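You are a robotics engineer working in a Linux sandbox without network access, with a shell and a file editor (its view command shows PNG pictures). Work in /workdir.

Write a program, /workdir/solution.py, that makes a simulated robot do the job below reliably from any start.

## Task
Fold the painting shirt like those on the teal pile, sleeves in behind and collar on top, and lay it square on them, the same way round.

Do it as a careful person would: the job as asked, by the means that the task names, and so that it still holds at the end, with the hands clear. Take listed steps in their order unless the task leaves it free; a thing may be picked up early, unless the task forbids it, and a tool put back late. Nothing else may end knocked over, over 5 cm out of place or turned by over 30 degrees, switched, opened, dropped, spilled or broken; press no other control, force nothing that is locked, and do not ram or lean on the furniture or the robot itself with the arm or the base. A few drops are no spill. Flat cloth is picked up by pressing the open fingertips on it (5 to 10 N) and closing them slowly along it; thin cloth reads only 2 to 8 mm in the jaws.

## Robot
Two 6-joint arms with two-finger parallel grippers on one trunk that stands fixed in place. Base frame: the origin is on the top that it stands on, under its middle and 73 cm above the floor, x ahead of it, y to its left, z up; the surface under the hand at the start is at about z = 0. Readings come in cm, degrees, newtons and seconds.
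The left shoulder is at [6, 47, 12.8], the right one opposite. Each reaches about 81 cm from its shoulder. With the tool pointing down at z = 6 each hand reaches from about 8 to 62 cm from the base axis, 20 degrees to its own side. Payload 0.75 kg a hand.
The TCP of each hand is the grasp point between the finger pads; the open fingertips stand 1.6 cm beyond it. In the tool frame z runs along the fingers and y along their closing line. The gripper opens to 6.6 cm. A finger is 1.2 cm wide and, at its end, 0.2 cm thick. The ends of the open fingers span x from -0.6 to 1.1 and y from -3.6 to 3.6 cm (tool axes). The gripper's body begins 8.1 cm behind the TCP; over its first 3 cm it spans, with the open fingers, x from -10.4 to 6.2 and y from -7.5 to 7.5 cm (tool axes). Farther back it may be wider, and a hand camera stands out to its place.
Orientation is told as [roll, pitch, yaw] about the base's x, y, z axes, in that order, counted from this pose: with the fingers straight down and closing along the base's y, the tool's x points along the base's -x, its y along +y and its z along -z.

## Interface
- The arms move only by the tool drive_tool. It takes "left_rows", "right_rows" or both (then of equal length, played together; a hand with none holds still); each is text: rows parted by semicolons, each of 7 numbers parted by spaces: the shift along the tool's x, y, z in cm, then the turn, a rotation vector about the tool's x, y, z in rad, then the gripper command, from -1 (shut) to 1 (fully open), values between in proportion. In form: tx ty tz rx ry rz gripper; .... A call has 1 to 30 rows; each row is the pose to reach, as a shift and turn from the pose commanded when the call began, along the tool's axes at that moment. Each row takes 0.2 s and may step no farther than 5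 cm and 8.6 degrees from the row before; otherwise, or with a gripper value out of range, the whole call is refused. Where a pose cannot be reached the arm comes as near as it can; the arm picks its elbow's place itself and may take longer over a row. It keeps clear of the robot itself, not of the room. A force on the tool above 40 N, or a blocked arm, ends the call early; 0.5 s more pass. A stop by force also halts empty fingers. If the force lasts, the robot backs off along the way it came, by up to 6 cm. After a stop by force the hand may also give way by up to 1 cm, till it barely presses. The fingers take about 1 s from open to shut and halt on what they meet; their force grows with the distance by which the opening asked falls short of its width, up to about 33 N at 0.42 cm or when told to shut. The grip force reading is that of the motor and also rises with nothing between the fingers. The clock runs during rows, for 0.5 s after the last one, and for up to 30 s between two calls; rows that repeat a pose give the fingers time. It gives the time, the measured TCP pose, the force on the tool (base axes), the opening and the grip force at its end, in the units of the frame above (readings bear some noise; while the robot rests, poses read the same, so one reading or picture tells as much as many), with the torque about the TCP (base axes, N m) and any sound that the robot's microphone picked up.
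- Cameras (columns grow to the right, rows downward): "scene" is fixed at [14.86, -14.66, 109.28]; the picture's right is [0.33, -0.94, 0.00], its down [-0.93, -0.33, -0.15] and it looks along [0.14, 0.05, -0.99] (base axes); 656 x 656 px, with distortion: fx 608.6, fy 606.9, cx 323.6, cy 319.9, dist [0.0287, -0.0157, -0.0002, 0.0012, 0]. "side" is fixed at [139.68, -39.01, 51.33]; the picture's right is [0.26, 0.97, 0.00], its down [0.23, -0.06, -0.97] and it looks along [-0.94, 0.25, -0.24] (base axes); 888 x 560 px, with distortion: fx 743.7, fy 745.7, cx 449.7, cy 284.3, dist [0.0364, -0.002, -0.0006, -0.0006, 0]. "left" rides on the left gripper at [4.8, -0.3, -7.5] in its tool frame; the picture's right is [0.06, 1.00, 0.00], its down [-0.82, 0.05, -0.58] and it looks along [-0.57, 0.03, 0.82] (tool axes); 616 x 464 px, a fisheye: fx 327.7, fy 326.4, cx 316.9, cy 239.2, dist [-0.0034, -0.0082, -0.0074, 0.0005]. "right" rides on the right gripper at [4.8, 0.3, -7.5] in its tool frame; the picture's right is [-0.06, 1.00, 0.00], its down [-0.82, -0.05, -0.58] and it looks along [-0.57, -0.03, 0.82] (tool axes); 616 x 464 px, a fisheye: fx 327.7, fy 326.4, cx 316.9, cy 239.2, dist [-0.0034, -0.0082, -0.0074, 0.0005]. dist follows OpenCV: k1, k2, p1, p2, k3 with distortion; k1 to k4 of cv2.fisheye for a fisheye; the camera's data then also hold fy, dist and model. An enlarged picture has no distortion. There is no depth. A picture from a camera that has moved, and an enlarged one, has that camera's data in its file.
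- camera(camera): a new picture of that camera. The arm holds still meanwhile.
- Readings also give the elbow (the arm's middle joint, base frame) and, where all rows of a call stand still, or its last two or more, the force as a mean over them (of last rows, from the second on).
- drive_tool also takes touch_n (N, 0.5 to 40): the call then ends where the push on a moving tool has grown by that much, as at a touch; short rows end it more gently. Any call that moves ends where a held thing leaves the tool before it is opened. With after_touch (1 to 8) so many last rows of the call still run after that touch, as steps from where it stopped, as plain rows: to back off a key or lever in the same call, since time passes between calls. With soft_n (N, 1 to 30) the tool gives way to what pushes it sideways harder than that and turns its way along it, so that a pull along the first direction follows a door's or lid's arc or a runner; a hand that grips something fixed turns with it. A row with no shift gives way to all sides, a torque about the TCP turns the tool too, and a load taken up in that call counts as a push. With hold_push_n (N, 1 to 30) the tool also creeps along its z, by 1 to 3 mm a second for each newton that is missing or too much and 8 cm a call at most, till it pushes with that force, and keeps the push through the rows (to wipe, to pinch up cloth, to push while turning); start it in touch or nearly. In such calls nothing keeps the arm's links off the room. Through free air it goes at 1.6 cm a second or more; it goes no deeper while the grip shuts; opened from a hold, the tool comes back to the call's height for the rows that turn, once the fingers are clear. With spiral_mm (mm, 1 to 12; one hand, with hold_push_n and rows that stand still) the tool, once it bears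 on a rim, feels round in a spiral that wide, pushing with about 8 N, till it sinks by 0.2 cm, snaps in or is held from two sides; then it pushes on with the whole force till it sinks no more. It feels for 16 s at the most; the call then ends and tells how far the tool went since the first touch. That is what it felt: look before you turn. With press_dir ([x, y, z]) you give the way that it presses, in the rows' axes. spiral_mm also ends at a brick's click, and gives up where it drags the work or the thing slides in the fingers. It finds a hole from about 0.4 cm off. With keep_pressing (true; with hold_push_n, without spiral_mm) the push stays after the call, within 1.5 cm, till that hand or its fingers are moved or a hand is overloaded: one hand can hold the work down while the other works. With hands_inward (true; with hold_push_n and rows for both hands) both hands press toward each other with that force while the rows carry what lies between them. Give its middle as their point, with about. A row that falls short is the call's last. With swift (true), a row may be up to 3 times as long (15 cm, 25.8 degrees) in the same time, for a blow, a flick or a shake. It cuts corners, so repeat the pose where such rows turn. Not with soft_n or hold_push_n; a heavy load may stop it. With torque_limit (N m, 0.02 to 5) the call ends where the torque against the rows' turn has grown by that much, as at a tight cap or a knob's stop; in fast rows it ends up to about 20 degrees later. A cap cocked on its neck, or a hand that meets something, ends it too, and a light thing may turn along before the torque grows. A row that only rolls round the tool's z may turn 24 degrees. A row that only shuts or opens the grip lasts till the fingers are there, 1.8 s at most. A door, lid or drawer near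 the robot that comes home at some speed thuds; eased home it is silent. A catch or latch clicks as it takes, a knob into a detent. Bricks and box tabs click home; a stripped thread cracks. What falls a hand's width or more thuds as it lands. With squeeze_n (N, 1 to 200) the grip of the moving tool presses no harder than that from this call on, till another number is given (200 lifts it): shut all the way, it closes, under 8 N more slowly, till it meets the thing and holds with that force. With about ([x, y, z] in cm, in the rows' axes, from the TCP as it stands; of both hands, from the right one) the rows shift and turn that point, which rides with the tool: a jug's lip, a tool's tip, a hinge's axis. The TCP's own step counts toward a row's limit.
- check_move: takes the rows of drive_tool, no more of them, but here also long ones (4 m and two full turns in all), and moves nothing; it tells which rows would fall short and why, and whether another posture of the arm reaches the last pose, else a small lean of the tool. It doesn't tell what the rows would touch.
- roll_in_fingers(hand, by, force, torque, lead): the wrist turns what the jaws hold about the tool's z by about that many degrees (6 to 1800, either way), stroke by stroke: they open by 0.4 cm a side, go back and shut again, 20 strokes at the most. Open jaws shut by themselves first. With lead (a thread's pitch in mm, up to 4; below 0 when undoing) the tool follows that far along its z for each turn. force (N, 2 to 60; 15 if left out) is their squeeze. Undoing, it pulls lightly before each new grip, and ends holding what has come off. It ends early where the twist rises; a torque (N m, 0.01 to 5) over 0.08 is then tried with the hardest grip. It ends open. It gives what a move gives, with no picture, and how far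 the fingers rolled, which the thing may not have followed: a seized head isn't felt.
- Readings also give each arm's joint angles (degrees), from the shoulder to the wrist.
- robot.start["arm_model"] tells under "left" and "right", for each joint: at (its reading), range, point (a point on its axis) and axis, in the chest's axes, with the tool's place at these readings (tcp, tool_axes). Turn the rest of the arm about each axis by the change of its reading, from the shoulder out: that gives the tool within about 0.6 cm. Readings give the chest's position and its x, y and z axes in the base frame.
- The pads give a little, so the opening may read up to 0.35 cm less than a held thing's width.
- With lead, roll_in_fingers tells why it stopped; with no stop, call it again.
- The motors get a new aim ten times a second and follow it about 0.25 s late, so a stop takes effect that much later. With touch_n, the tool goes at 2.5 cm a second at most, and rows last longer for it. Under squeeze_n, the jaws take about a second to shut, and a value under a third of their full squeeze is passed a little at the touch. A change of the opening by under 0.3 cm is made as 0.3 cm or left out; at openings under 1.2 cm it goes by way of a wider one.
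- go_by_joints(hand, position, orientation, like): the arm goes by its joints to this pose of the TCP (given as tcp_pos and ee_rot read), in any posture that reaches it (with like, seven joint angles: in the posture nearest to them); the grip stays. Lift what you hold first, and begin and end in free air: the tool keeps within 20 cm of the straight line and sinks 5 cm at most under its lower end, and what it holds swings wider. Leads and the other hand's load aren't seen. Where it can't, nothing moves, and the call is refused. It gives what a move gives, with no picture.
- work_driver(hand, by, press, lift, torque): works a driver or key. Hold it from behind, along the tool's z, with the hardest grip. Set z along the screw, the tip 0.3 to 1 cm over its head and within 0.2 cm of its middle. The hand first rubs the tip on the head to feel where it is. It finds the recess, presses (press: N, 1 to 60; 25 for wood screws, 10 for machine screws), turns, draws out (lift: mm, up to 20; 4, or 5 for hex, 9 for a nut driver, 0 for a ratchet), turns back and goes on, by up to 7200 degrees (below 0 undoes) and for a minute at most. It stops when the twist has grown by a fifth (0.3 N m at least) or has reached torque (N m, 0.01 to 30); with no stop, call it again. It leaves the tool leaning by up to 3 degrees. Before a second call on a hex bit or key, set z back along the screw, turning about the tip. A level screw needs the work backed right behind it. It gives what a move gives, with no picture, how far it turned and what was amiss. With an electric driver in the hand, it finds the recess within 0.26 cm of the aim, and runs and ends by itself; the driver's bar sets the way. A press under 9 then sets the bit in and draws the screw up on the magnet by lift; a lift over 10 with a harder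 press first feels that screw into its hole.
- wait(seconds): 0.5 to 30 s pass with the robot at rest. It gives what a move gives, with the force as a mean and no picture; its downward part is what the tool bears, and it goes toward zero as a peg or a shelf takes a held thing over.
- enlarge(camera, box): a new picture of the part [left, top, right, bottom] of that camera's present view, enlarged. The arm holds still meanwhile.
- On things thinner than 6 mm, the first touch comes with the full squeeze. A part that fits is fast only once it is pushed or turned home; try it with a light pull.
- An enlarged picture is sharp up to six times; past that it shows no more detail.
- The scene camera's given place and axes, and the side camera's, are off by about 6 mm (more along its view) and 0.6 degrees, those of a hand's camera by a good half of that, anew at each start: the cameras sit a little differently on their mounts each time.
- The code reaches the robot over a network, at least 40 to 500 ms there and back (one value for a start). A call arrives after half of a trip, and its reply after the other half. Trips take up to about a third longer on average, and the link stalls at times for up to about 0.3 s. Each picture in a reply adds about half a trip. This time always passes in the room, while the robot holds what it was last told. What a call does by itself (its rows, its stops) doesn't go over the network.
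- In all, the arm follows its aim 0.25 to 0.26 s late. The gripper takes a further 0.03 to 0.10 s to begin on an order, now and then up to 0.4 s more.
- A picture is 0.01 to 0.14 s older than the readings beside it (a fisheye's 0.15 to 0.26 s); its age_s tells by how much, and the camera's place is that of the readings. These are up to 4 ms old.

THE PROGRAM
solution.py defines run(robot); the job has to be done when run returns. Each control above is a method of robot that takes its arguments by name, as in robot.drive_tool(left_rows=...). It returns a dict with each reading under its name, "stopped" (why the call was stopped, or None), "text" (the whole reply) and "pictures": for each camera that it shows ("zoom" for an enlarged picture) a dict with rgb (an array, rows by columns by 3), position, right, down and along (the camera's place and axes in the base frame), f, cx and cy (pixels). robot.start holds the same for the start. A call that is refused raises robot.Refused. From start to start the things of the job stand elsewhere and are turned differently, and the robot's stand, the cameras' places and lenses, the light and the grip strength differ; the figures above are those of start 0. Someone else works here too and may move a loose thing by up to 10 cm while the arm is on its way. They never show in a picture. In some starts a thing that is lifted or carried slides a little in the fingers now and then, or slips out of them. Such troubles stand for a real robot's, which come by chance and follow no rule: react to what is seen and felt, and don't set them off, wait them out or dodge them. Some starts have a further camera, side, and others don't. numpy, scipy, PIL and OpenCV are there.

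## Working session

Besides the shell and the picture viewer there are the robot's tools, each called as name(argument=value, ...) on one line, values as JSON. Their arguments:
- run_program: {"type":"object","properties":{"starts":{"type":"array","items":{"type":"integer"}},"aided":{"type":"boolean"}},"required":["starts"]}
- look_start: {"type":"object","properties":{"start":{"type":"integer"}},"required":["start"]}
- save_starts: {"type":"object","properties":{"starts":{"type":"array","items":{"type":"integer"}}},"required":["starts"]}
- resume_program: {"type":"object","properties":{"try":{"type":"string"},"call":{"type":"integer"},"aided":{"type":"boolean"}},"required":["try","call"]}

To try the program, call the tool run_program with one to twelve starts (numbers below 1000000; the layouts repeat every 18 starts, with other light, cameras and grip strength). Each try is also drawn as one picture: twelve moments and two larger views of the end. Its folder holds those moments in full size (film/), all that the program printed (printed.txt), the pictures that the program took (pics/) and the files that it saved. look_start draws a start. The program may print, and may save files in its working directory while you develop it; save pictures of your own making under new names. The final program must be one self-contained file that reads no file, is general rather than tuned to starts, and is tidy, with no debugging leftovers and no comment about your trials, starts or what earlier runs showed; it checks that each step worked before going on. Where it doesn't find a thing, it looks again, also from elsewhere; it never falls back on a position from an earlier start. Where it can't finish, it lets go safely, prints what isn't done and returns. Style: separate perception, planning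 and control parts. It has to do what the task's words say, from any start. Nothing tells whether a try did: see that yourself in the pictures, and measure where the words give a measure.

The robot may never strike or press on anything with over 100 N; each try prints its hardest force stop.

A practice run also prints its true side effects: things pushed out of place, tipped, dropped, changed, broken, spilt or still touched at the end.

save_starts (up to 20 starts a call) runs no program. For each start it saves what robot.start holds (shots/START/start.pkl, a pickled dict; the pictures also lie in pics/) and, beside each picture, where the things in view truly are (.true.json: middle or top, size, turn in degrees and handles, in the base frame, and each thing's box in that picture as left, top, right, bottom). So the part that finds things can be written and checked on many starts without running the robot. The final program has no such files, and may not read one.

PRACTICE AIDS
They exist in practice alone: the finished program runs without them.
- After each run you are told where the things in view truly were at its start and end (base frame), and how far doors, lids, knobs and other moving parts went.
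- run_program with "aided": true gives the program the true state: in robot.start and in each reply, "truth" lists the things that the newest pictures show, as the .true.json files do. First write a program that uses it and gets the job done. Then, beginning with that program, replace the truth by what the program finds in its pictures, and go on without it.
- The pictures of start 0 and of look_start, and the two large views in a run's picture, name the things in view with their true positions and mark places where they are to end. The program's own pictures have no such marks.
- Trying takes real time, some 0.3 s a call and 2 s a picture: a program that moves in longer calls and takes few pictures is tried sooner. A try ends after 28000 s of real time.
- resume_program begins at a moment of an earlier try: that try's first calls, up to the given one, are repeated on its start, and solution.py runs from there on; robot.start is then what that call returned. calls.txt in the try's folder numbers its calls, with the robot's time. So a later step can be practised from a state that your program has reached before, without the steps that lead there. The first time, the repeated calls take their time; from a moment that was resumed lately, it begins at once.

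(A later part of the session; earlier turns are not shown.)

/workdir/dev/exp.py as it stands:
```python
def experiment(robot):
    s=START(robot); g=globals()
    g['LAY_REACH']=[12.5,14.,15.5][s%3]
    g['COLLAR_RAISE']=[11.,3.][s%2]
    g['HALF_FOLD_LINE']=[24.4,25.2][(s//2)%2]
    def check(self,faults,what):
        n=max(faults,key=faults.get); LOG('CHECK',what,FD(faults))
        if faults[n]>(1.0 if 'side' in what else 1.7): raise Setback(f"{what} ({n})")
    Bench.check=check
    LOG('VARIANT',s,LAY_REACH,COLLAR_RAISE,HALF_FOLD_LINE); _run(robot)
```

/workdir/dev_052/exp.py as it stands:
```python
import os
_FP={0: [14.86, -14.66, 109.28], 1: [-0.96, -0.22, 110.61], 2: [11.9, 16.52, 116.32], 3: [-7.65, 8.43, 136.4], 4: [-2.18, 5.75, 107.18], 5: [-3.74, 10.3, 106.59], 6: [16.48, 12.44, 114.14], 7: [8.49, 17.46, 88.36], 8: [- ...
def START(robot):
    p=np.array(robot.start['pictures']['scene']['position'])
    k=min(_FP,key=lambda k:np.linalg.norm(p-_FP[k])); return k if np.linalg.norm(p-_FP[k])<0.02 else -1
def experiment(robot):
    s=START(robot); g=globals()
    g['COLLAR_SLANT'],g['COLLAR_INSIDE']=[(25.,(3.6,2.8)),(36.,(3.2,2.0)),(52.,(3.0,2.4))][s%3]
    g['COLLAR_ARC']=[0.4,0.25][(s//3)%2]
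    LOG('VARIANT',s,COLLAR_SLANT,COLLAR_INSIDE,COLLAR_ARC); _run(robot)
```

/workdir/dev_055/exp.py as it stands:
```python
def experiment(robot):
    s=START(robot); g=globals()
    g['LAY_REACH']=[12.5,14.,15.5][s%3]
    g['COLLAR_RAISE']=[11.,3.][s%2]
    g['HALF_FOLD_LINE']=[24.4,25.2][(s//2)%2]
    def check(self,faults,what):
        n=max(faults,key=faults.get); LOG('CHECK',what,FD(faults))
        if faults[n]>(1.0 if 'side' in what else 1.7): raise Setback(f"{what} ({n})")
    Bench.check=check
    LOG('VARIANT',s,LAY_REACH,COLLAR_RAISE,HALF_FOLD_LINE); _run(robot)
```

View /workdir/dev/m1.png

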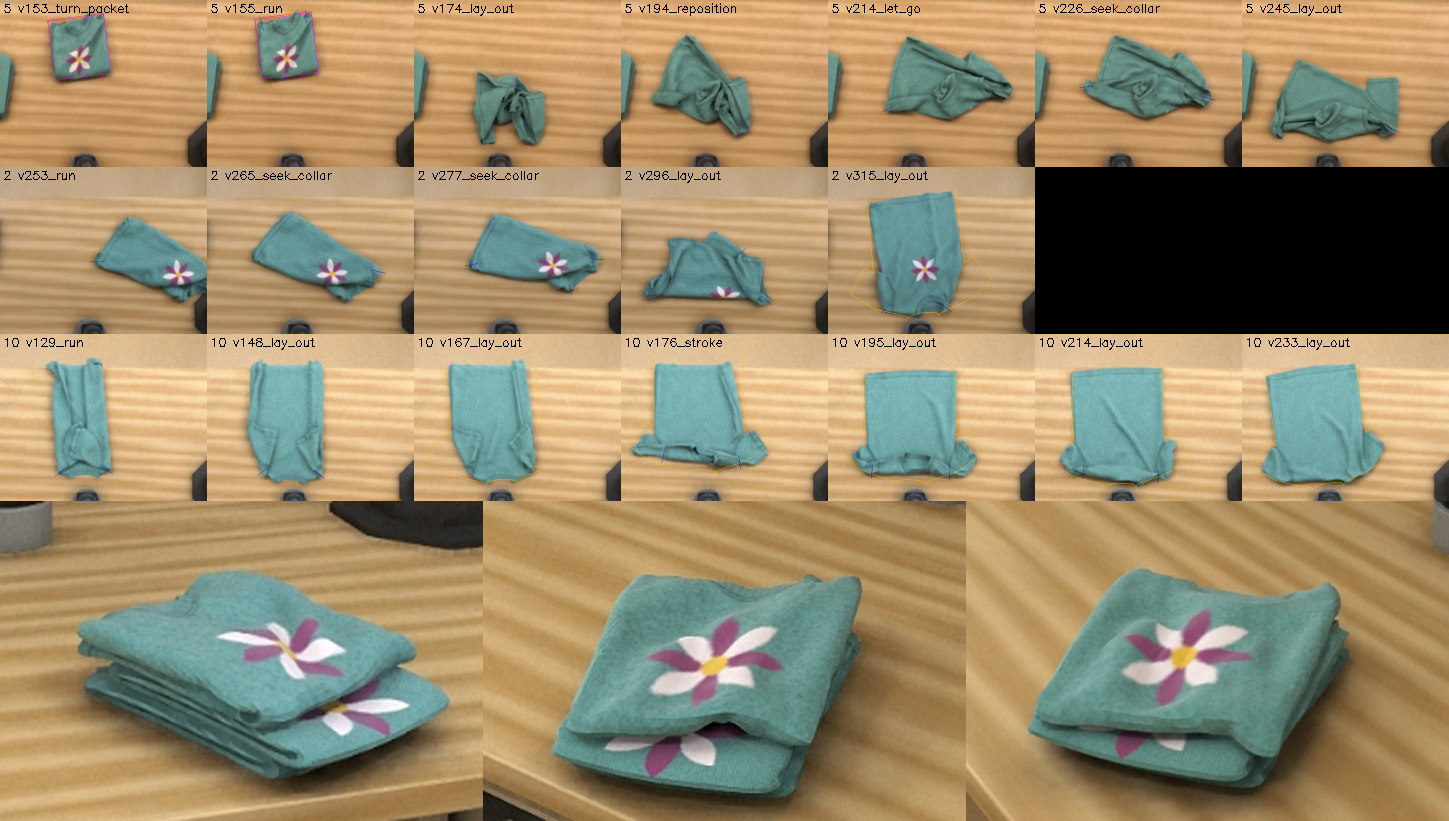

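```bash
cd /workdir && wc -l dev/s*.py dev/dbg.py dev/exp.py
```

```text
    74 dev/s1_head.py
   605 dev/s2_see.py
   362 dev/s3_control.py
   514 dev/s4_plan.py
   452 dev/s5_job.py
    26 dev/smoke.py
   114 dev/dbg.py
    10 dev/exp.py
  2157 total
```

```bash
cd /workdir && cat dev/s1_head.py dev/s2_see.py
```

```text
"""Spread a crumpled shirt, fold it like those on the pile and lay it on them.

Lengths are in cm and angles in degrees, in the base frame, unless said otherwise.
"""
import re
from dataclasses import dataclass

import cv2
import numpy as np
from scipy import ndimage, optimize
from scipy.spatial.transform import Rotation

HANDS = ("left", "right")
SIDE = {"left": 1.0, "right": -1.0}


class Setback(Exception):
    """A step did not work; the shirt has to be looked at again."""


class Missed(Setback):
    """The jaws shut on nothing."""


def unit(vector):
    vector = np.asarray(vector, float)
    return vector / max(np.linalg.norm(vector), 1e-9)


def direction(angle):
    return np.array([np.cos(np.radians(angle)), np.sin(np.radians(angle))])


def bearing(vector):
    return np.degrees(np.arctan2(vector[1], vector[0]))


def wrapped(angle, period=360.0):
    return (angle + period / 2) % period - period / 2


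def at_height(point, z):
    return np.array([point[0], point[1], z], float)


def turn_matrix(rotation_vector):
    return Rotation.from_rotvec(rotation_vector).as_matrix()


@dataclass(frozen=True)
class Place:
    """Where a flat thing lies: a point on it, and the way from its collar toward its other end."""
    origin: np.ndarray
    heading: float

    @property
    def axes(self):
        return np.array([direction(self.heading), direction(self.heading + 90.0)])

    def point(self, ahead, left=0.0):
        return self.points([ahead, left])

    def points(self, local):
        return self.origin + np.asarray(local, float) @ self.axes

    def local(self, points):
        return (np.asarray(points, float) - self.origin) @ self.axes.T

    def moved_like(self, before, after):
        """This place after the rigid motion that takes before to after."""
        return Place(after.points(before.local(self.origin)), self.heading + after.heading - before.heading)

    def differs(self, other):
        return np.linalg.norm(self.origin - other.origin), abs(wrapped(self.heading - other.heading))


# ---------------------------------------------------------------------------
# Perception: pictures and top views
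# ---------------------------------------------------------------------------

CELL = 0.25
CORNER = np.array([-8.0, -50.0])
GRID = CORNER + CELL * np.stack(np.meshgrid(np.arange(296), np.arange(496), indexing="ij"), axis=-1)


def lifted(points, z):
    points = np.asarray(points, float)
    return np.concatenate([points, np.full(points.shape[:-1] + (1,), z)], axis=-1)


def project(camera, points):
    """The column and row at which each point shows; far outside the picture if it doesn't."""
    offset = np.asarray(points, float) - camera["position"]
    x, y, z = (offset @ np.asarray(camera[axis], float) for axis in ("right", "down", "along"))
    k = camera.get("dist")
    if camera.get("model") == "fisheye":
        radius = np.hypot(x, y) + 1e-9
        angle = np.arctan2(radius, z)
        scale = angle * np.polyval([k[3], k[2], k[1], k[0], 1.0], angle ** 2) / radius
        u, v, shown = x * scale, y * scale, angle < 1.0
    else:
        u, v = x / np.maximum(z, 1.0), y / np.maximum(z, 1.0)
        square = u * u + v * v
        shown = (z > 1.0) & (square < 2.0)
        if k is not None:
            scale = np.polyval([k[4], k[1], k[0], 1.0], square)
            u, v = (u * scale + 2 * k[2] * u * v + k[3] * (square + 2 * u * u),
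                    v * scale + 2 * k[3] * u * v + k[2] * (square + 2 * v * v))
    pixels = np.stack([camera["f"] * u + camera["cx"], camera.get("fy", camera["f"]) * v + camera["cy"]], axis=-1)
    return np.where(shown[..., None], pixels, -1e4)


def in_picture(camera, pixels, margin=2.0):
    """Which pixels lie in the picture and, for a hand's camera, beside or between its open fingers."""
    rows, columns = camera["rgb"].shape[:2]
    shown = np.all((pixels > margin) & (pixels < np.array([columns, rows]) - 1.0 - margin), axis=-1)
    if camera.get("model") == "fisheye":
        aside, below = np.abs(pixels[..., 0] - camera["cx"]), pixels[..., 1] - camera["cy"]
        shown &= (below + margin < np.clip(0.4 * aside - 104.0, -74.0, -15.0)) | (aside + margin < 58.0 + 0.16 * below)
    return shown


def at_pixels(image, pixels):
    return ndimage.map_coordinates(image, [pixels[..., 1], pixels[..., 0]], order=1, mode="nearest")


def adjusted(camera, error):
    """The camera shifted by error[:3] and turned by error[3:] (degrees)."""
    turn = turn_matrix(np.radians(error[3:]))
    return {**camera, "position": np.asarray(camera["position"], float) + error[:3],
            **{axis: turn @ np.asarray(camera[axis], float) for axis in ("right", "down", "along")}}


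def colours(camera):
    """How much greener, bluer and brighter than the wooden top each pixel is, as logarithms."""
    logs = np.log(cv2.GaussianBlur(np.asarray(camera["rgb"], np.float32), (0, 0), 0.8) + 2.0)
    pixels = project(camera, lifted(GRID[40:220:2, 20:420:2], 0.0))
    columns, rows = pixels[in_picture(camera, pixels)].astype(int).T
    table = logs[rows, columns] if len(rows) > 200 else logs.reshape(-1, 3)
    wood = table[(table[:, 0] > table[:, 2] + 0.2) & (table[:, 1] > table[:, 2] + 0.05)]
    logs = logs - np.median(wood if len(wood) > 50 else table, axis=0)
    return logs[..., 1] - logs[..., 0], logs[..., 2] - logs[..., 0], logs.mean(axis=-1)


def disc(radius):
    size = 2 * int(round(radius / CELL)) + 1
    return cv2.getStructuringElement(cv2.MORPH_ELLIPSE, (size, size))


def grown(mask, by):
    """The mask with its edge moved out by so many cm, or in if by is negative."""
    operation = cv2.dilate if by > 0 else cv2.erode
    return operation(mask.astype(np.uint8), disc(abs(by))) > 0


def signed_distance(mask):
    """The distance to the mask's edge in cells, negative inside."""
    return np.where(mask, 0.5 - ndimage.distance_transform_edt(mask), ndimage.distance_transform_edt(~mask) - 0.5)


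def sample(field, points):
    cells = (np.asarray(points, float) - CORNER) / CELL
    return ndimage.map_coordinates(np.asarray(field, np.float32), np.moveaxis(cells, -1, 0), order=1, mode="nearest")


def outline(mask, smoothing=0.3):
    """The mask's edge as evenly spaced points, counterclockwise."""
    contours, _ = cv2.findContours(mask.astype(np.uint8), cv2.RETR_EXTERNAL, cv2.CHAIN_APPROX_NONE)
    points = CORNER + CELL * max(contours, key=len)[:, 0, ::-1]
    points = ndimage.gaussian_filter1d(points, smoothing / CELL, axis=0, mode="wrap")
    following = np.roll(points, -1, axis=0)
    if np.sum(points[:, 0] * following[:, 1] - points[:, 1] * following[:, 0]) < 0:
        points = points[::-1]
    points = np.vstack([points, points[:1]])
    walked = np.concatenate([[0.0], np.cumsum(np.linalg.norm(np.diff(points, axis=0), axis=1))])
    return np.column_stack([np.interp(np.arange(0.0, walked[-1], CELL), walked, points[:, k]) for k in (0, 1)])


@dataclass
class TopView:
    """The table as seen from straight above, true to scale at one height."""
    cloth: np.ndarray
    seen: np.ndarray
    petals: np.ndarray
    shade: np.ndarray

    @classmethod
    def of(cls, camera, z):
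        pixels = project(camera, lifted(GRID, z))
        shown = in_picture(camera, pixels)
        green, blue, bright = (at_pixels(channel, pixels) for channel in colours(camera))
        purple = grown(grown(shown & (green < -0.2) & (blue > 0.1) & (bright > -1.6), -0.25), 0.25)
        white = shown & (green < 0.32) & (blue > 0.3) & (bright > -0.1) & grown(purple, 3.5)
        flower = purple | white
        cloth = (shown & (green > 0.32) & (blue > 0.4)) | flower
        cloth |= grown(grown(cloth, 0.5), -0.5) & grown(flower, 1.0)
        holes, count = ndimage.label(~cloth)
        cloth |= (np.bincount(holes.ravel()) * CELL ** 2 < 12.0)[holes]
        robot = grown(grown(~cloth & (bright < -0.55) & (blue > 0.08), -0.5), 0.75)
        return cls(cloth, shown & (cloth | ~robot), purple.astype(float) - white, bright)

    def filled_in(self, other):
        gaps = ~grown(self.seen, -0.5) & other.seen
        return TopView(*(np.where(gaps, getattr(other, name), getattr(self, name))
                         for name in ("cloth", "seen", "petals", "shade")))

    def shirt(self, pile=None):
        """The largest stretch of cloth that isn't the pile, or None."""
        cloth = self.cloth if pile is None else self.cloth & (outside(pile, PILE_HALF, GRID) > 2.2)
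        pieces, count = ndimage.label(grown(grown(cloth, -0.25), 0.25))
        areas = np.bincount(pieces.ravel(), minlength=2)[1:] * CELL ** 2
        return pieces == 1 + np.argmax(areas) if areas.max() > 60.0 else None

    def cut_off(self, mask):
        """The points at which the mask runs out of sight."""
        return GRID[mask & grown(~self.seen & (np.linalg.norm(GRID, axis=-1) > 9.0), 0.5)]


def matched(camera, view, z):
    """The hand camera turned so that it shows the cloth's edge where the view has it."""
    edge = GRID[view.cloth & ~grown(view.cloth, -0.25) & grown(view.seen, -1.0)]
    points = lifted(edge, z)
    points = points[in_picture(camera, project(camera, points), 12.0)]
    if len(points) < 60:
        return camera
    green, blue, _ = colours(camera)
    distance = signed_distance(ndimage.binary_fill_holes((green > 0.32) & (blue > 0.4)))

    def misfit(error):
        off = at_pixels(distance, project(adjusted(camera, error), points)) / 3.0 + 0.3
        return np.concatenate([np.arcsinh(off) / np.sqrt(1.0 + np.abs(off) / 4.0) * np.sqrt(60.0 / len(points)),
                               error[:3] / 0.4, error[3:] / 2.5])

    guesses = [np.array([0.0, 0.0, 0.0, x, y, 0.0]) for x, y in ((0, 0), (3, 3), (3, -3), (-3, 3), (-3, -3))]
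    fits = [optimize.least_squares(misfit, guess, max_nfev=30,
                                   jac=lambda error: optimize.approx_fprime(error, misfit, 0.05))
            for guess in guesses]
    return adjusted(camera, min(fits, key=lambda fit: fit.cost).x)


def edge_shift(camera, mask, around, z, reach=3.5):
    """By how much the cloth under the fingers, as the hand's camera shows it, lies off the mask."""
    steps = CELL * np.arange(-28, 29)
    near = np.stack(np.meshgrid(steps, steps, indexing="ij"), axis=-1)
    pixels = project(camera, lifted(around + near, z))
    green, blue, bright = (at_pixels(channel, pixels) for channel in colours(camera))
    table = (np.abs(green) < 0.16) & (blue < 0.25) & (bright > -0.8)
    shown = (((green > 0.32) & (blue > 0.4)).astype(float) - table) * in_picture(camera, pixels)
    shown *= np.exp(-np.sum(near ** 2, axis=-1) / 40.0) * CELL ** 2
    steps = CELL * np.arange(-28 - int(reach / CELL), 29 + int(reach / CELL))
    wide = np.stack(np.meshgrid(steps, steps, indexing="ij"), axis=-1)
    known = np.tanh(-CELL * sample(signed_distance(mask), around + wide) / 0.3)
    score = cv2.matchTemplate(known.astype(np.float32), shown.astype(np.float32), cv2.TM_CCORR)
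    shifts = -wide[28:-28, 28:-28]
    best = np.argmax(score - 0.3 * np.sum(shifts ** 2, axis=-1))
    return shifts.reshape(-1, 2)[best]


def find_fingertip(camera, tip, fingers):
    """The pixel of the shut fingers' point, looked for near where the readings put it, or None."""
    expected, behind = project(camera, [tip, tip - fingers])
    scale, way = np.linalg.norm(project(camera, tip + camera["right"]) - expected), unit(expected - behind)
    green, _, bright = colours(camera)
    rows, columns = np.nonzero((bright < -0.5) & (green < 0.32))
    pixels = np.column_stack([columns, rows]).astype(float)
    along, across = (pixels - expected) @ way / scale, (pixels - expected) @ [-way[1], way[0]] / scale
    near = (np.abs(across) < 3.2) & (np.abs(along) < 4.0)
    if near.sum() < 10 or abs(along[near].max()) > 3.2:
        return None
    point = near & (along > along[near].max() - 0.5)
    if np.ptp(across[point]) > 1.5:
        return None
    return expected + scale * ((along[near].max() + 0.1) * way + across[point].mean() * np.array([-way[1], way[0]]))


def mounting_error(camera, tips, pixels):
    """How the camera truly sits, from the pixels at which it shows fingertips whose places are known."""
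    def misfit(error):
        return np.concatenate([(project(adjusted(camera, error), tips) - pixels).ravel() / 2.0,
                               error[:3] / [0.5, 0.5, 0.8], error[3:] / 0.5])

    return optimize.least_squares(misfit, np.zeros(6), loss="soft_l1", f_scale=2.0).x


# ---------------------------------------------------------------------------
# Perception: the pile and the shirt
# ---------------------------------------------------------------------------

PILE_HALF = np.array([11.45, 9.45])
PILE_TOP = 4.2
PILE_FLOWER = 6.1

# Half the outline of the open shirt: down from the collar's tips, and out from its middle line.
HALF_SHIRT = np.array([(1.3, 0.0), (1.2, 2.3), (0.75, 4.3), (0.0, 5.3), (0.7, 5.9), (3.3, 13.9), (5.0, 18.0),
                       (10.5, 24.7), (18.9, 18.9), (16.8, 15.9), (42.9, 15.5)])
WHOLE_SHIRT = np.vstack([HALF_SHIRT[::-1], HALF_SHIRT[1:] * [1, -1]])
CUFF, HEM = HALF_SHIRT[7], HALF_SHIRT[-1]
FOLD_LINE = 9.2
MOST_TUCKED = 7.0


def outside(place, half, points):
    """How far points lie outside a rectangle with the given half sizes."""
    return np.linalg.norm(np.maximum(np.abs(place.local(points)) - half, 0.0), axis=-1)


def find_flowers(view):
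    """Each flower print as (clearness, place), best first; the heading is only known up to quarter turns."""
    x, y = np.meshgrid(*[CELL * np.arange(-22, 23)] * 2, indexing="ij")
    ring = (np.hypot(x, y) > 1.5) & (np.hypot(x, y) < 4.8)
    wave = ring * np.exp(4j * np.arctan2(y, x)) / ring.sum()
    response = cv2.filter2D(view.petals, -1, wave.real) + 1j * cv2.filter2D(view.petals, -1, wave.imag)
    clearness = np.abs(response)
    flowers = []
    for cell in np.argwhere((clearness > 0.12) & (clearness == ndimage.maximum_filter(clearness, 33))):
        peak = (np.linalg.norm(GRID - GRID[tuple(cell)], axis=-1) < 1.5) * np.maximum(
            clearness - 0.8 * clearness[tuple(cell)], 0.0)
        middle = np.tensordot(peak, GRID, 2) / peak.sum()
        flowers.append((clearness[tuple(cell)], Place(middle, np.degrees(np.angle(response[tuple(cell)])) / 4)))
    return sorted(flowers, key=lambda flower: -flower[0])


def find_stack(view, near=None):
    """The middle and heading of a folded shirt with its flower up, if given within reach of near; or None."""
    inner = np.array([(x, y) for x in np.linspace(-10, 10, 11) for y in np.linspace(-8, 8, 9)])
    best, best_score = None, 0.85
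    for clearness, flower in find_flowers(view):
        for quarter in range(4):
            heading = wrapped(flower.heading + 90.0 * quarter)
            place = Place(flower.origin - PILE_FLOWER * direction(heading), heading)
            if near is not None and (place.differs(near)[0] > 16.0 or place.differs(near)[1] > 45.0):
                continue
            seen = sample(view.seen, place.points(inner))
< truncated lines 334-378 >
... return 8.0


def find_neckline(mask, span=9.5):
    edge = outline(mask)
    steps = np.arange(-int(span / CELL), int(span / CELL) + 1)
    pieces = edge[(np.arange(len(edge))[:, None] + steps) % len(edge)] @ [1.0, 1j]
    best = None
    for stretch in (0.92, 1.0, 1.08):
        for depth in (1.0, 1.6):
            half = HALF_SHIRT[:7].copy()
            half[:3, 0] *= depth
            model = resampled(half * stretch, np.abs(steps) * CELL) * np.column_stack([np.ones(len(steps)), -np.sign(steps)])
            model = ndimage.gaussian_filter1d(model, 0.3 / CELL, axis=0, mode="nearest") @ [1.0, 1j]
            weight = np.where(np.abs(steps) * CELL < 7.0, 1.0, 0.4)
            weight /= weight.sum()
            centred, middle = model - model @ weight, pieces @ weight
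            turn = (pieces - middle[:, None]) @ (weight * np.conj(centred))
            turn /= np.abs(turn)
            misfit = np.sqrt(np.abs(pieces - middle[:, None] - turn[:, None] * centred) ** 2 @ weight)
            k = int(np.argmin(misfit))
            if best is None or misfit[k] < best.misfit:
                origin = middle[k] - turn[k] * (model @ weight)
                best = Neckline(Place(np.array([origin.real, origin.imag]), np.degrees(np.angle(turn[k]))),
                                misfit[k], edge)
    return best


def clean_shoulder(view, neckline, side):
    """How far from the collar's middle the shoulder runs straight, with no fold lying on it."""
    shade = ndimage.gaussian_filter(view.shade, 0.25 / CELL)
    strip = np.array([(-inward, aside) for inward in np.arange(0.9, 3.3, 0.25) for aside in np.arange(-1.0, 1.1, 0.25)])
    _, first = neckline.shoulder(side, 8.5)
    for along in np.arange(8.0, 17.1, 0.5):
        point, out = neckline.shoulder(side, along + 0.5)
        creased = np.ptp(sample(shade, Place(point, bearing(out)).points(strip))) > 0.45
        if creased or out @ first < np.cos(np.radians(24.0)):
            return along - 0.5
    return 17.0


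def outer_tips(mask, way):
    """The points that stick out of the cloth as (point, way out), first those far from its middle and that way."""
    edge, middle = outline(mask, 0.5), GRID[mask].mean(axis=0)
    reach = np.linalg.norm(edge - middle, axis=1)
    peaks = np.flatnonzero(reach == ndimage.maximum_filter1d(reach, int(5.0 / CELL), mode="wrap"))
    peaks = sorted(peaks, key=lambda k: -reach[k] - (edge[k] - middle) @ way)
    return [(edge[k], unit(edge[k] - middle)) for k in peaks]


def edge_along(mask, start, way, limit=40.0):
    """How far from start the cloth ends in the given direction."""
    steps = np.arange(0.0, limit, 0.1)
    inside = np.flatnonzero(sample(mask, start + np.outer(steps, way)) > 0.4)
    return steps[inside[-1]] if len(inside) else 0.0


def polygon_mask(points):
    cells = np.round(16 * (np.asarray(points) - CORNER) / CELL).astype(np.int32)[:, ::-1]
    return cv2.fillPoly(np.zeros(GRID.shape[:2], np.uint8), [np.ascontiguousarray(cells)], 1, shift=4) > 0


def area(mask):
    return mask.sum() * CELL ** 2


@dataclass
class Spread:
    """A shirt lying lengthwise; the place's origin is between the collar's tips and its heading toward the hem."""
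    place: Place
    mask: np.ndarray

    def side(self, side, ahead):
        """How far out from the middle line the cloth reaches."""
        return edge_along(self.mask, self.place.point(ahead), direction(self.place.heading + 90.0 * side), 30.0)

    def top(self, left):
        return 12.0 - edge_along(self.mask, self.place.point(12.0, left), direction(self.place.heading + 180.0), 18.0)

    def hem(self, left):
        return 25.0 + edge_along(self.mask, self.place.point(25.0, left), direction(self.place.heading), 25.0)

    def length(self):
        return np.median([self.hem(left) for left in range(-6, 7)])

    def cuff(self, side):
        """The sleeve's upper outer corner, in the shirt's own axes."""
        edge = self.place.local(outline(self.mask))
        return edge[np.argmax(edge @ [-0.2, side] - 100.0 * (edge[:, 0] > 24.0))]

    def tucked(self, side):
        """How much of the sleeve's length doesn't show."""
        return CUFF[1] - side * self.cuff(side)[1]


def fit_shirt(view, mask, headings, folded=()):
    """Where the shirt's outline, without the sides that are folded in, fits the mask best."""
    distance, visible = CELL * signed_distance(mask), grown(view.seen, -1.0)
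    model = resampled(np.vstack([WHOLE_SHIRT, WHOLE_SHIRT[:1]]), np.arange(0.0, 172.0, 1.0))
    for side in folded:
        model = model[side * model[:, 1] < FOLD_LINE - 2.0]
    weight = np.where(np.abs(model[:, 1]) > 16.5, 0.2, np.where(model[:, 0] > 42.0, 0.4, 1.0))
    middle, own_middle = GRID[mask].mean(axis=0), np.array([21.0, -3.6 * sum(folded)])

    def misfit(guess):
        place = Place(guess[:2], guess[2])
        points = place.points(model)
        return np.append(weight * sample(distance, points) * (0.2 + 0.8 * sample(visible, points)),
                         np.maximum(np.linalg.norm(place.points(own_middle) - middle) - 5.0, 0.0) * np.ones(30))

    fits = [optimize.least_squares(misfit, [*Place(middle, heading).points(-own_middle), heading], loss="soft_l1",
                                   f_scale=0.5, x_scale=[1.0, 1.0, 3.0], max_nfev=30,
                                   jac=lambda guess: optimize.approx_fprime(guess, misfit, 0.1))
            for heading in headings]
    best = min(fits, key=lambda fit: fit.cost).x
    return Spread(Place(best[:2], wrapped(best[2])), mask)


def find_spread(view, mask, neckline, laid):
    """The shirt, if it lies at full length; laid tells that its collar is known to be toward the robot."""
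    if area(mask) > 1000.0:
        spread = fit_shirt(view, mask, (-15.0, 15.0) if laid else np.arange(0.0, 360.0, 60.0))
        if area(mask & polygon_mask(spread.place.points(WHOLE_SHIRT))) > 0.85 * area(mask):
            return spread
    if laid or neckline.misfit < 0.3:
        spread = fit_strip(Spread(neckline.place if neckline.misfit < 0.3 else
                                  Place(np.array([GRID[mask][:, 0].min(), GRID[mask][:, 1].mean()]), 0.0), mask))
        if spread.hem(0.0) > 33.0 and spread.top(0.0) < 4.0:
            return spread
    return None


def wrinkled(view, spread, first, last):
    """The area of the body, between these distances from the collar, on which light and shade show folds."""
    body = polygon_mask(spread.place.points([(first, -12.0), (first, 12.0), (last, 12.0), (last, -12.0)]))
    ridges = ndimage.gaussian_filter(view.shade, 0.35 / CELL) - ndimage.gaussian_filter(view.shade, 1.2 / CELL)
    return area(body & grown(spread.mask, -2.5) & (np.abs(ridges) > 0.05))


def open_faults(view, spread):
    """What keeps the shirt from lying open, as shares of what can be put up with; the cuffs may be tucked under."""
    whole = polygon_mask(spread.place.points(WHOLE_SHIRT))
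    ahead, out = np.moveaxis(spread.place.local(GRID), -1, 0)
    hem = max(np.median([spread.hem(left) for left in range(-12, 13, 2)]), HEM[0] - 3.5)
    missing = grown(whole, -1.0) & ~spread.mask & view.seen & (np.abs(out) < HEM[1]) & (ahead < hem - 1.0)
    return {"body": area(missing) / 12.0,
            "sleeves": max(map(spread.tucked, (1, -1))) / MOST_TUCKED,
            "collar": max(wrinkled(view, spread, 4.0, 14.0) / 22.0, spread.top(0.0) / 3.5),
            "wrinkles": wrinkled(view, spread, 14.0, 38.0) / 36.0,
            "beyond": area(spread.mask & ~grown(whole, 1.5)) / 30.0}


def side_fold_faults(spread, side):
    rows = np.arange(5.0, 40.0, 1.0)
    edge = np.array([spread.side(side, row) for row in rows])
    slope, middle = np.polyfit(rows - 22.0, edge, 1)
    return {"off the line": abs(middle - FOLD_LINE) / 2.0, "askew": max(slope / 2.5, -slope / 4.5) * 42.0,
            "uneven": np.abs(edge - middle - slope * (rows - 22.0)).max() / 1.8}


def fit_strip(spread):
    """The shirt with its sides folded in, placed by its long edges and its collar."""
    rows = np.arange(6.0, 38.0, 1.0)
    middles = [(spread.side(1, row) - spread.side(-1, row)) / 2 for row in rows]
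    slope, offset = np.polyfit(rows, middles, 1)
    strip = Spread(Place(spread.place.point(0.0, offset), spread.place.heading + np.degrees(np.arctan(slope))),
                   spread.mask)
    tips = np.mean([min(strip.top(side * out) for out in np.arange(3.0, 8.0, 0.25)) for side in (1, -1)])
    return Spread(Place(strip.place.point(tips), strip.place.heading), spread.mask)


def strip_faults(strip):
    sides = np.array([[strip.side(side, row) for row in np.arange(4.0, 40.0, 1.0)] for side in (1, -1)])
    width = np.median(sides.sum(axis=0))
    return {"width": abs(width + 0.4 - 2 * PILE_HALF[1]) / 2.2,
            "bulge": (sides.max() - width / 2) / 1.8,
            "dent": (width / 2 - sides.min()) / 3.0,
            "length": abs(strip.length() - HEM[0]) / 3.0}


@dataclass
class Box:
    """A rectangle that cloth fills, and by how much the outline departs from it."""
    place: Place
    half: np.ndarray
    sticking_out: float
    hollow: float


def fit_box(mask, guess):
    """The box, turned by about guess, that the mask fills; its rear end may be ragged."""
    edge, fits = outline(mask), []
    for heading in guess + np.arange(-20.0, 20.1, 1.0):
        local = Place(np.zeros(2), heading).local(edge)
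        low, high = np.percentile(local, [[3, 12], [88, 88]], axis=0)[:, [0, 1], [0, 1]]
        beyond = np.max(np.maximum(low - local, local - high), axis=1)
        fits.append((np.mean(np.minimum(np.abs(beyond), 1.5)), heading, low, high, beyond))
    _, heading, low, high, beyond = min(fits, key=lambda fit: fit[0])
    place = Place(Place(np.zeros(2), heading).points((low + high) / 2), wrapped(heading))
    return Box(place, (high - low) / 2 + 0.1, beyond.max(), -beyond.min())


@dataclass
class Packet:
    """The folded shirt; the place's origin is its middle and its heading points to the fold."""
    place: Place
    half: np.ndarray
    flower: Place
    faults: dict

    def moved_to(self, flower):
        """The same packet with its flower there, and turned by less than an eighth."""
        flower = Place(flower.origin, self.flower.heading + wrapped(flower.heading - self.flower.heading, 90.0))
        return Packet(self.place.moved_like(self.flower, flower), self.half, flower, self.faults)

    def off_edges(self, pile):
        """How far its corners are from the pile's edges at the most."""
        corners = np.array([(1, 1), (1, -1), (-1, 1), (-1, -1)])
        return np.abs(pile.local(self.place.points(corners * self.half)) - corners * PILE_HALF).max()


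def ridged(view, mask, box):
    """The area on top of a folded shirt, apart from its flower and collar, on which the shading shows ridges."""
    ahead, aside = np.moveaxis(box.place.local(GRID), -1, 0)
    ahead += box.half[0]
    plain = (grown(mask, -1.25) & ~grown(grown(view.petals != 0, 2.0), -1.25) & (ahead > 3.0)
             & (np.hypot(ahead / 8.5, aside / 6.8) > 1.0))
    fine, coarse = (ndimage.gaussian_filter(view.shade * plain, width / CELL)
                    / np.maximum(ndimage.gaussian_filter(1.0 * plain, width / CELL), 1e-3) for width in (0.3, 1.5))
    return area(plain & (np.abs(fine - coarse) > 0.08))


def flower_on(view, mask):
    """The clearest flower on the cloth as (clearness, place), or None."""
    return next((found for found in find_flowers(view) if sample(mask, [found[1].origin])[0] > 0.5), None)


def fit_packet(view, mask):
    """The folded shirt with its faults, as shares of what can be put up with; None if its flower isn't on top."""
    found = flower_on(view, mask)
    if found is None:
        return None
    clearness, flower = found
    quarters = np.round((bearing(flower.origin - GRID[mask].mean(axis=0)) - flower.heading) / 90)
    box = fit_box(mask, flower.heading + 90.0 * quarters)
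    ahead, aside = box.place.local(outline(mask)).T
    tips = np.mean([ahead[side * aside > 2.0].min(initial=0.0) for side in (1, -1)])
    half = np.array([(box.half[0] - tips) / 2, box.half[1]])
    place = Place(box.place.point(box.half[0] - half[0]), box.place.heading)
    return Packet(place, half, flower, {
        "length": abs(half[0] - PILE_HALF[0]) / 1.2, "width": abs(half[1] - PILE_HALF[1]) / 1.2,
        "sticking out": box.sticking_out / 1.5, "hollow": box.hollow / 3.5,
        "fold": abs(half[0] - place.local(flower.origin)[0] - PILE_HALF[0] + PILE_FLOWER) / 2.2,
        "off the middle": abs(place.local(flower.origin)[1]) / 2.0,
        "ridges": ridged(view, mask, box) / 18.0, "creased flower": 0.33 / clearness})


def followed(packet, view, pile):
    """The packet where its flower now is: that one trails the pile's own, if it doesn't hide it."""
    flowers = [flower for _, flower in find_flowers(view) if outside(pile, PILE_HALF, flower.origin) < 25.0]
    return packet.moved_to(min(flowers, key=lambda flower: pile.local(flower.origin)[0])) if flowers else None


def stack_faults(view, mask):
    """What is amiss with the pile and the shirt on it, seen as one."""
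    faults = fit_packet(view, mask).faults
    return {"sticking out": faults["sticking out"] / 1.3, "ridges": faults["ridges"] / 1.5,
            "size": max(faults["length"], faults["width"]) / 1.5, "creased flower": faults["creased flower"]}


@dataclass
class Sprawl:
    """What can be told of a shirt that has yet to be opened out; spread and neckline may be None."""
    mask: np.ndarray
    spread: Spread
    neckline: Neckline
    reaches: dict
    face_up: bool
    faults: dict

    @property
    def lengthwise(self):
        """Whether it lies at full length before the robot, collar first."""
        place = self.spread and self.spread.place
        return place is not None and abs(place.heading) < 25.0 and place.origin[0] < 18.0 and abs(place.origin[1]) < 14.0


def survey(view, mask, laid):
    neckline, flower = find_neckline(mask), flower_on(view, mask)
    spread, face_up = find_spread(view, mask, neckline, laid), flower is not None and flower[0] > 0.22
    if spread is not None:
        if neckline.misfit > 0.28 or neckline.place.differs(spread.place)[0] > 6.0:
            neckline = Neckline(spread.place, 0.0, neckline.edge)
        return Sprawl(mask, spread, neckline, {side: neckline.reach(side) for side in (1, -1)}, face_up,
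                      open_faults(view, spread))
    packet = fit_packet(view, mask) if face_up and area(mask) < 500.0 else None
    if packet is not None and packet.faults["hollow"] < 1.3 and packet.faults["width"] < 2.0:
        neckline = Neckline(Place(packet.place.point(-packet.half[0]), packet.place.heading), 0.0, neckline.edge)
        return Sprawl(mask, None, neckline, {1: 8.5, -1: 8.5}, face_up, {})
    if neckline.misfit > 0.3:
        return Sprawl(mask, None, None, {}, face_up, {})
    return Sprawl(mask, None, neckline, {side: clean_shoulder(view, neckline, side) for side in (1, -1)}, face_up, {})
```

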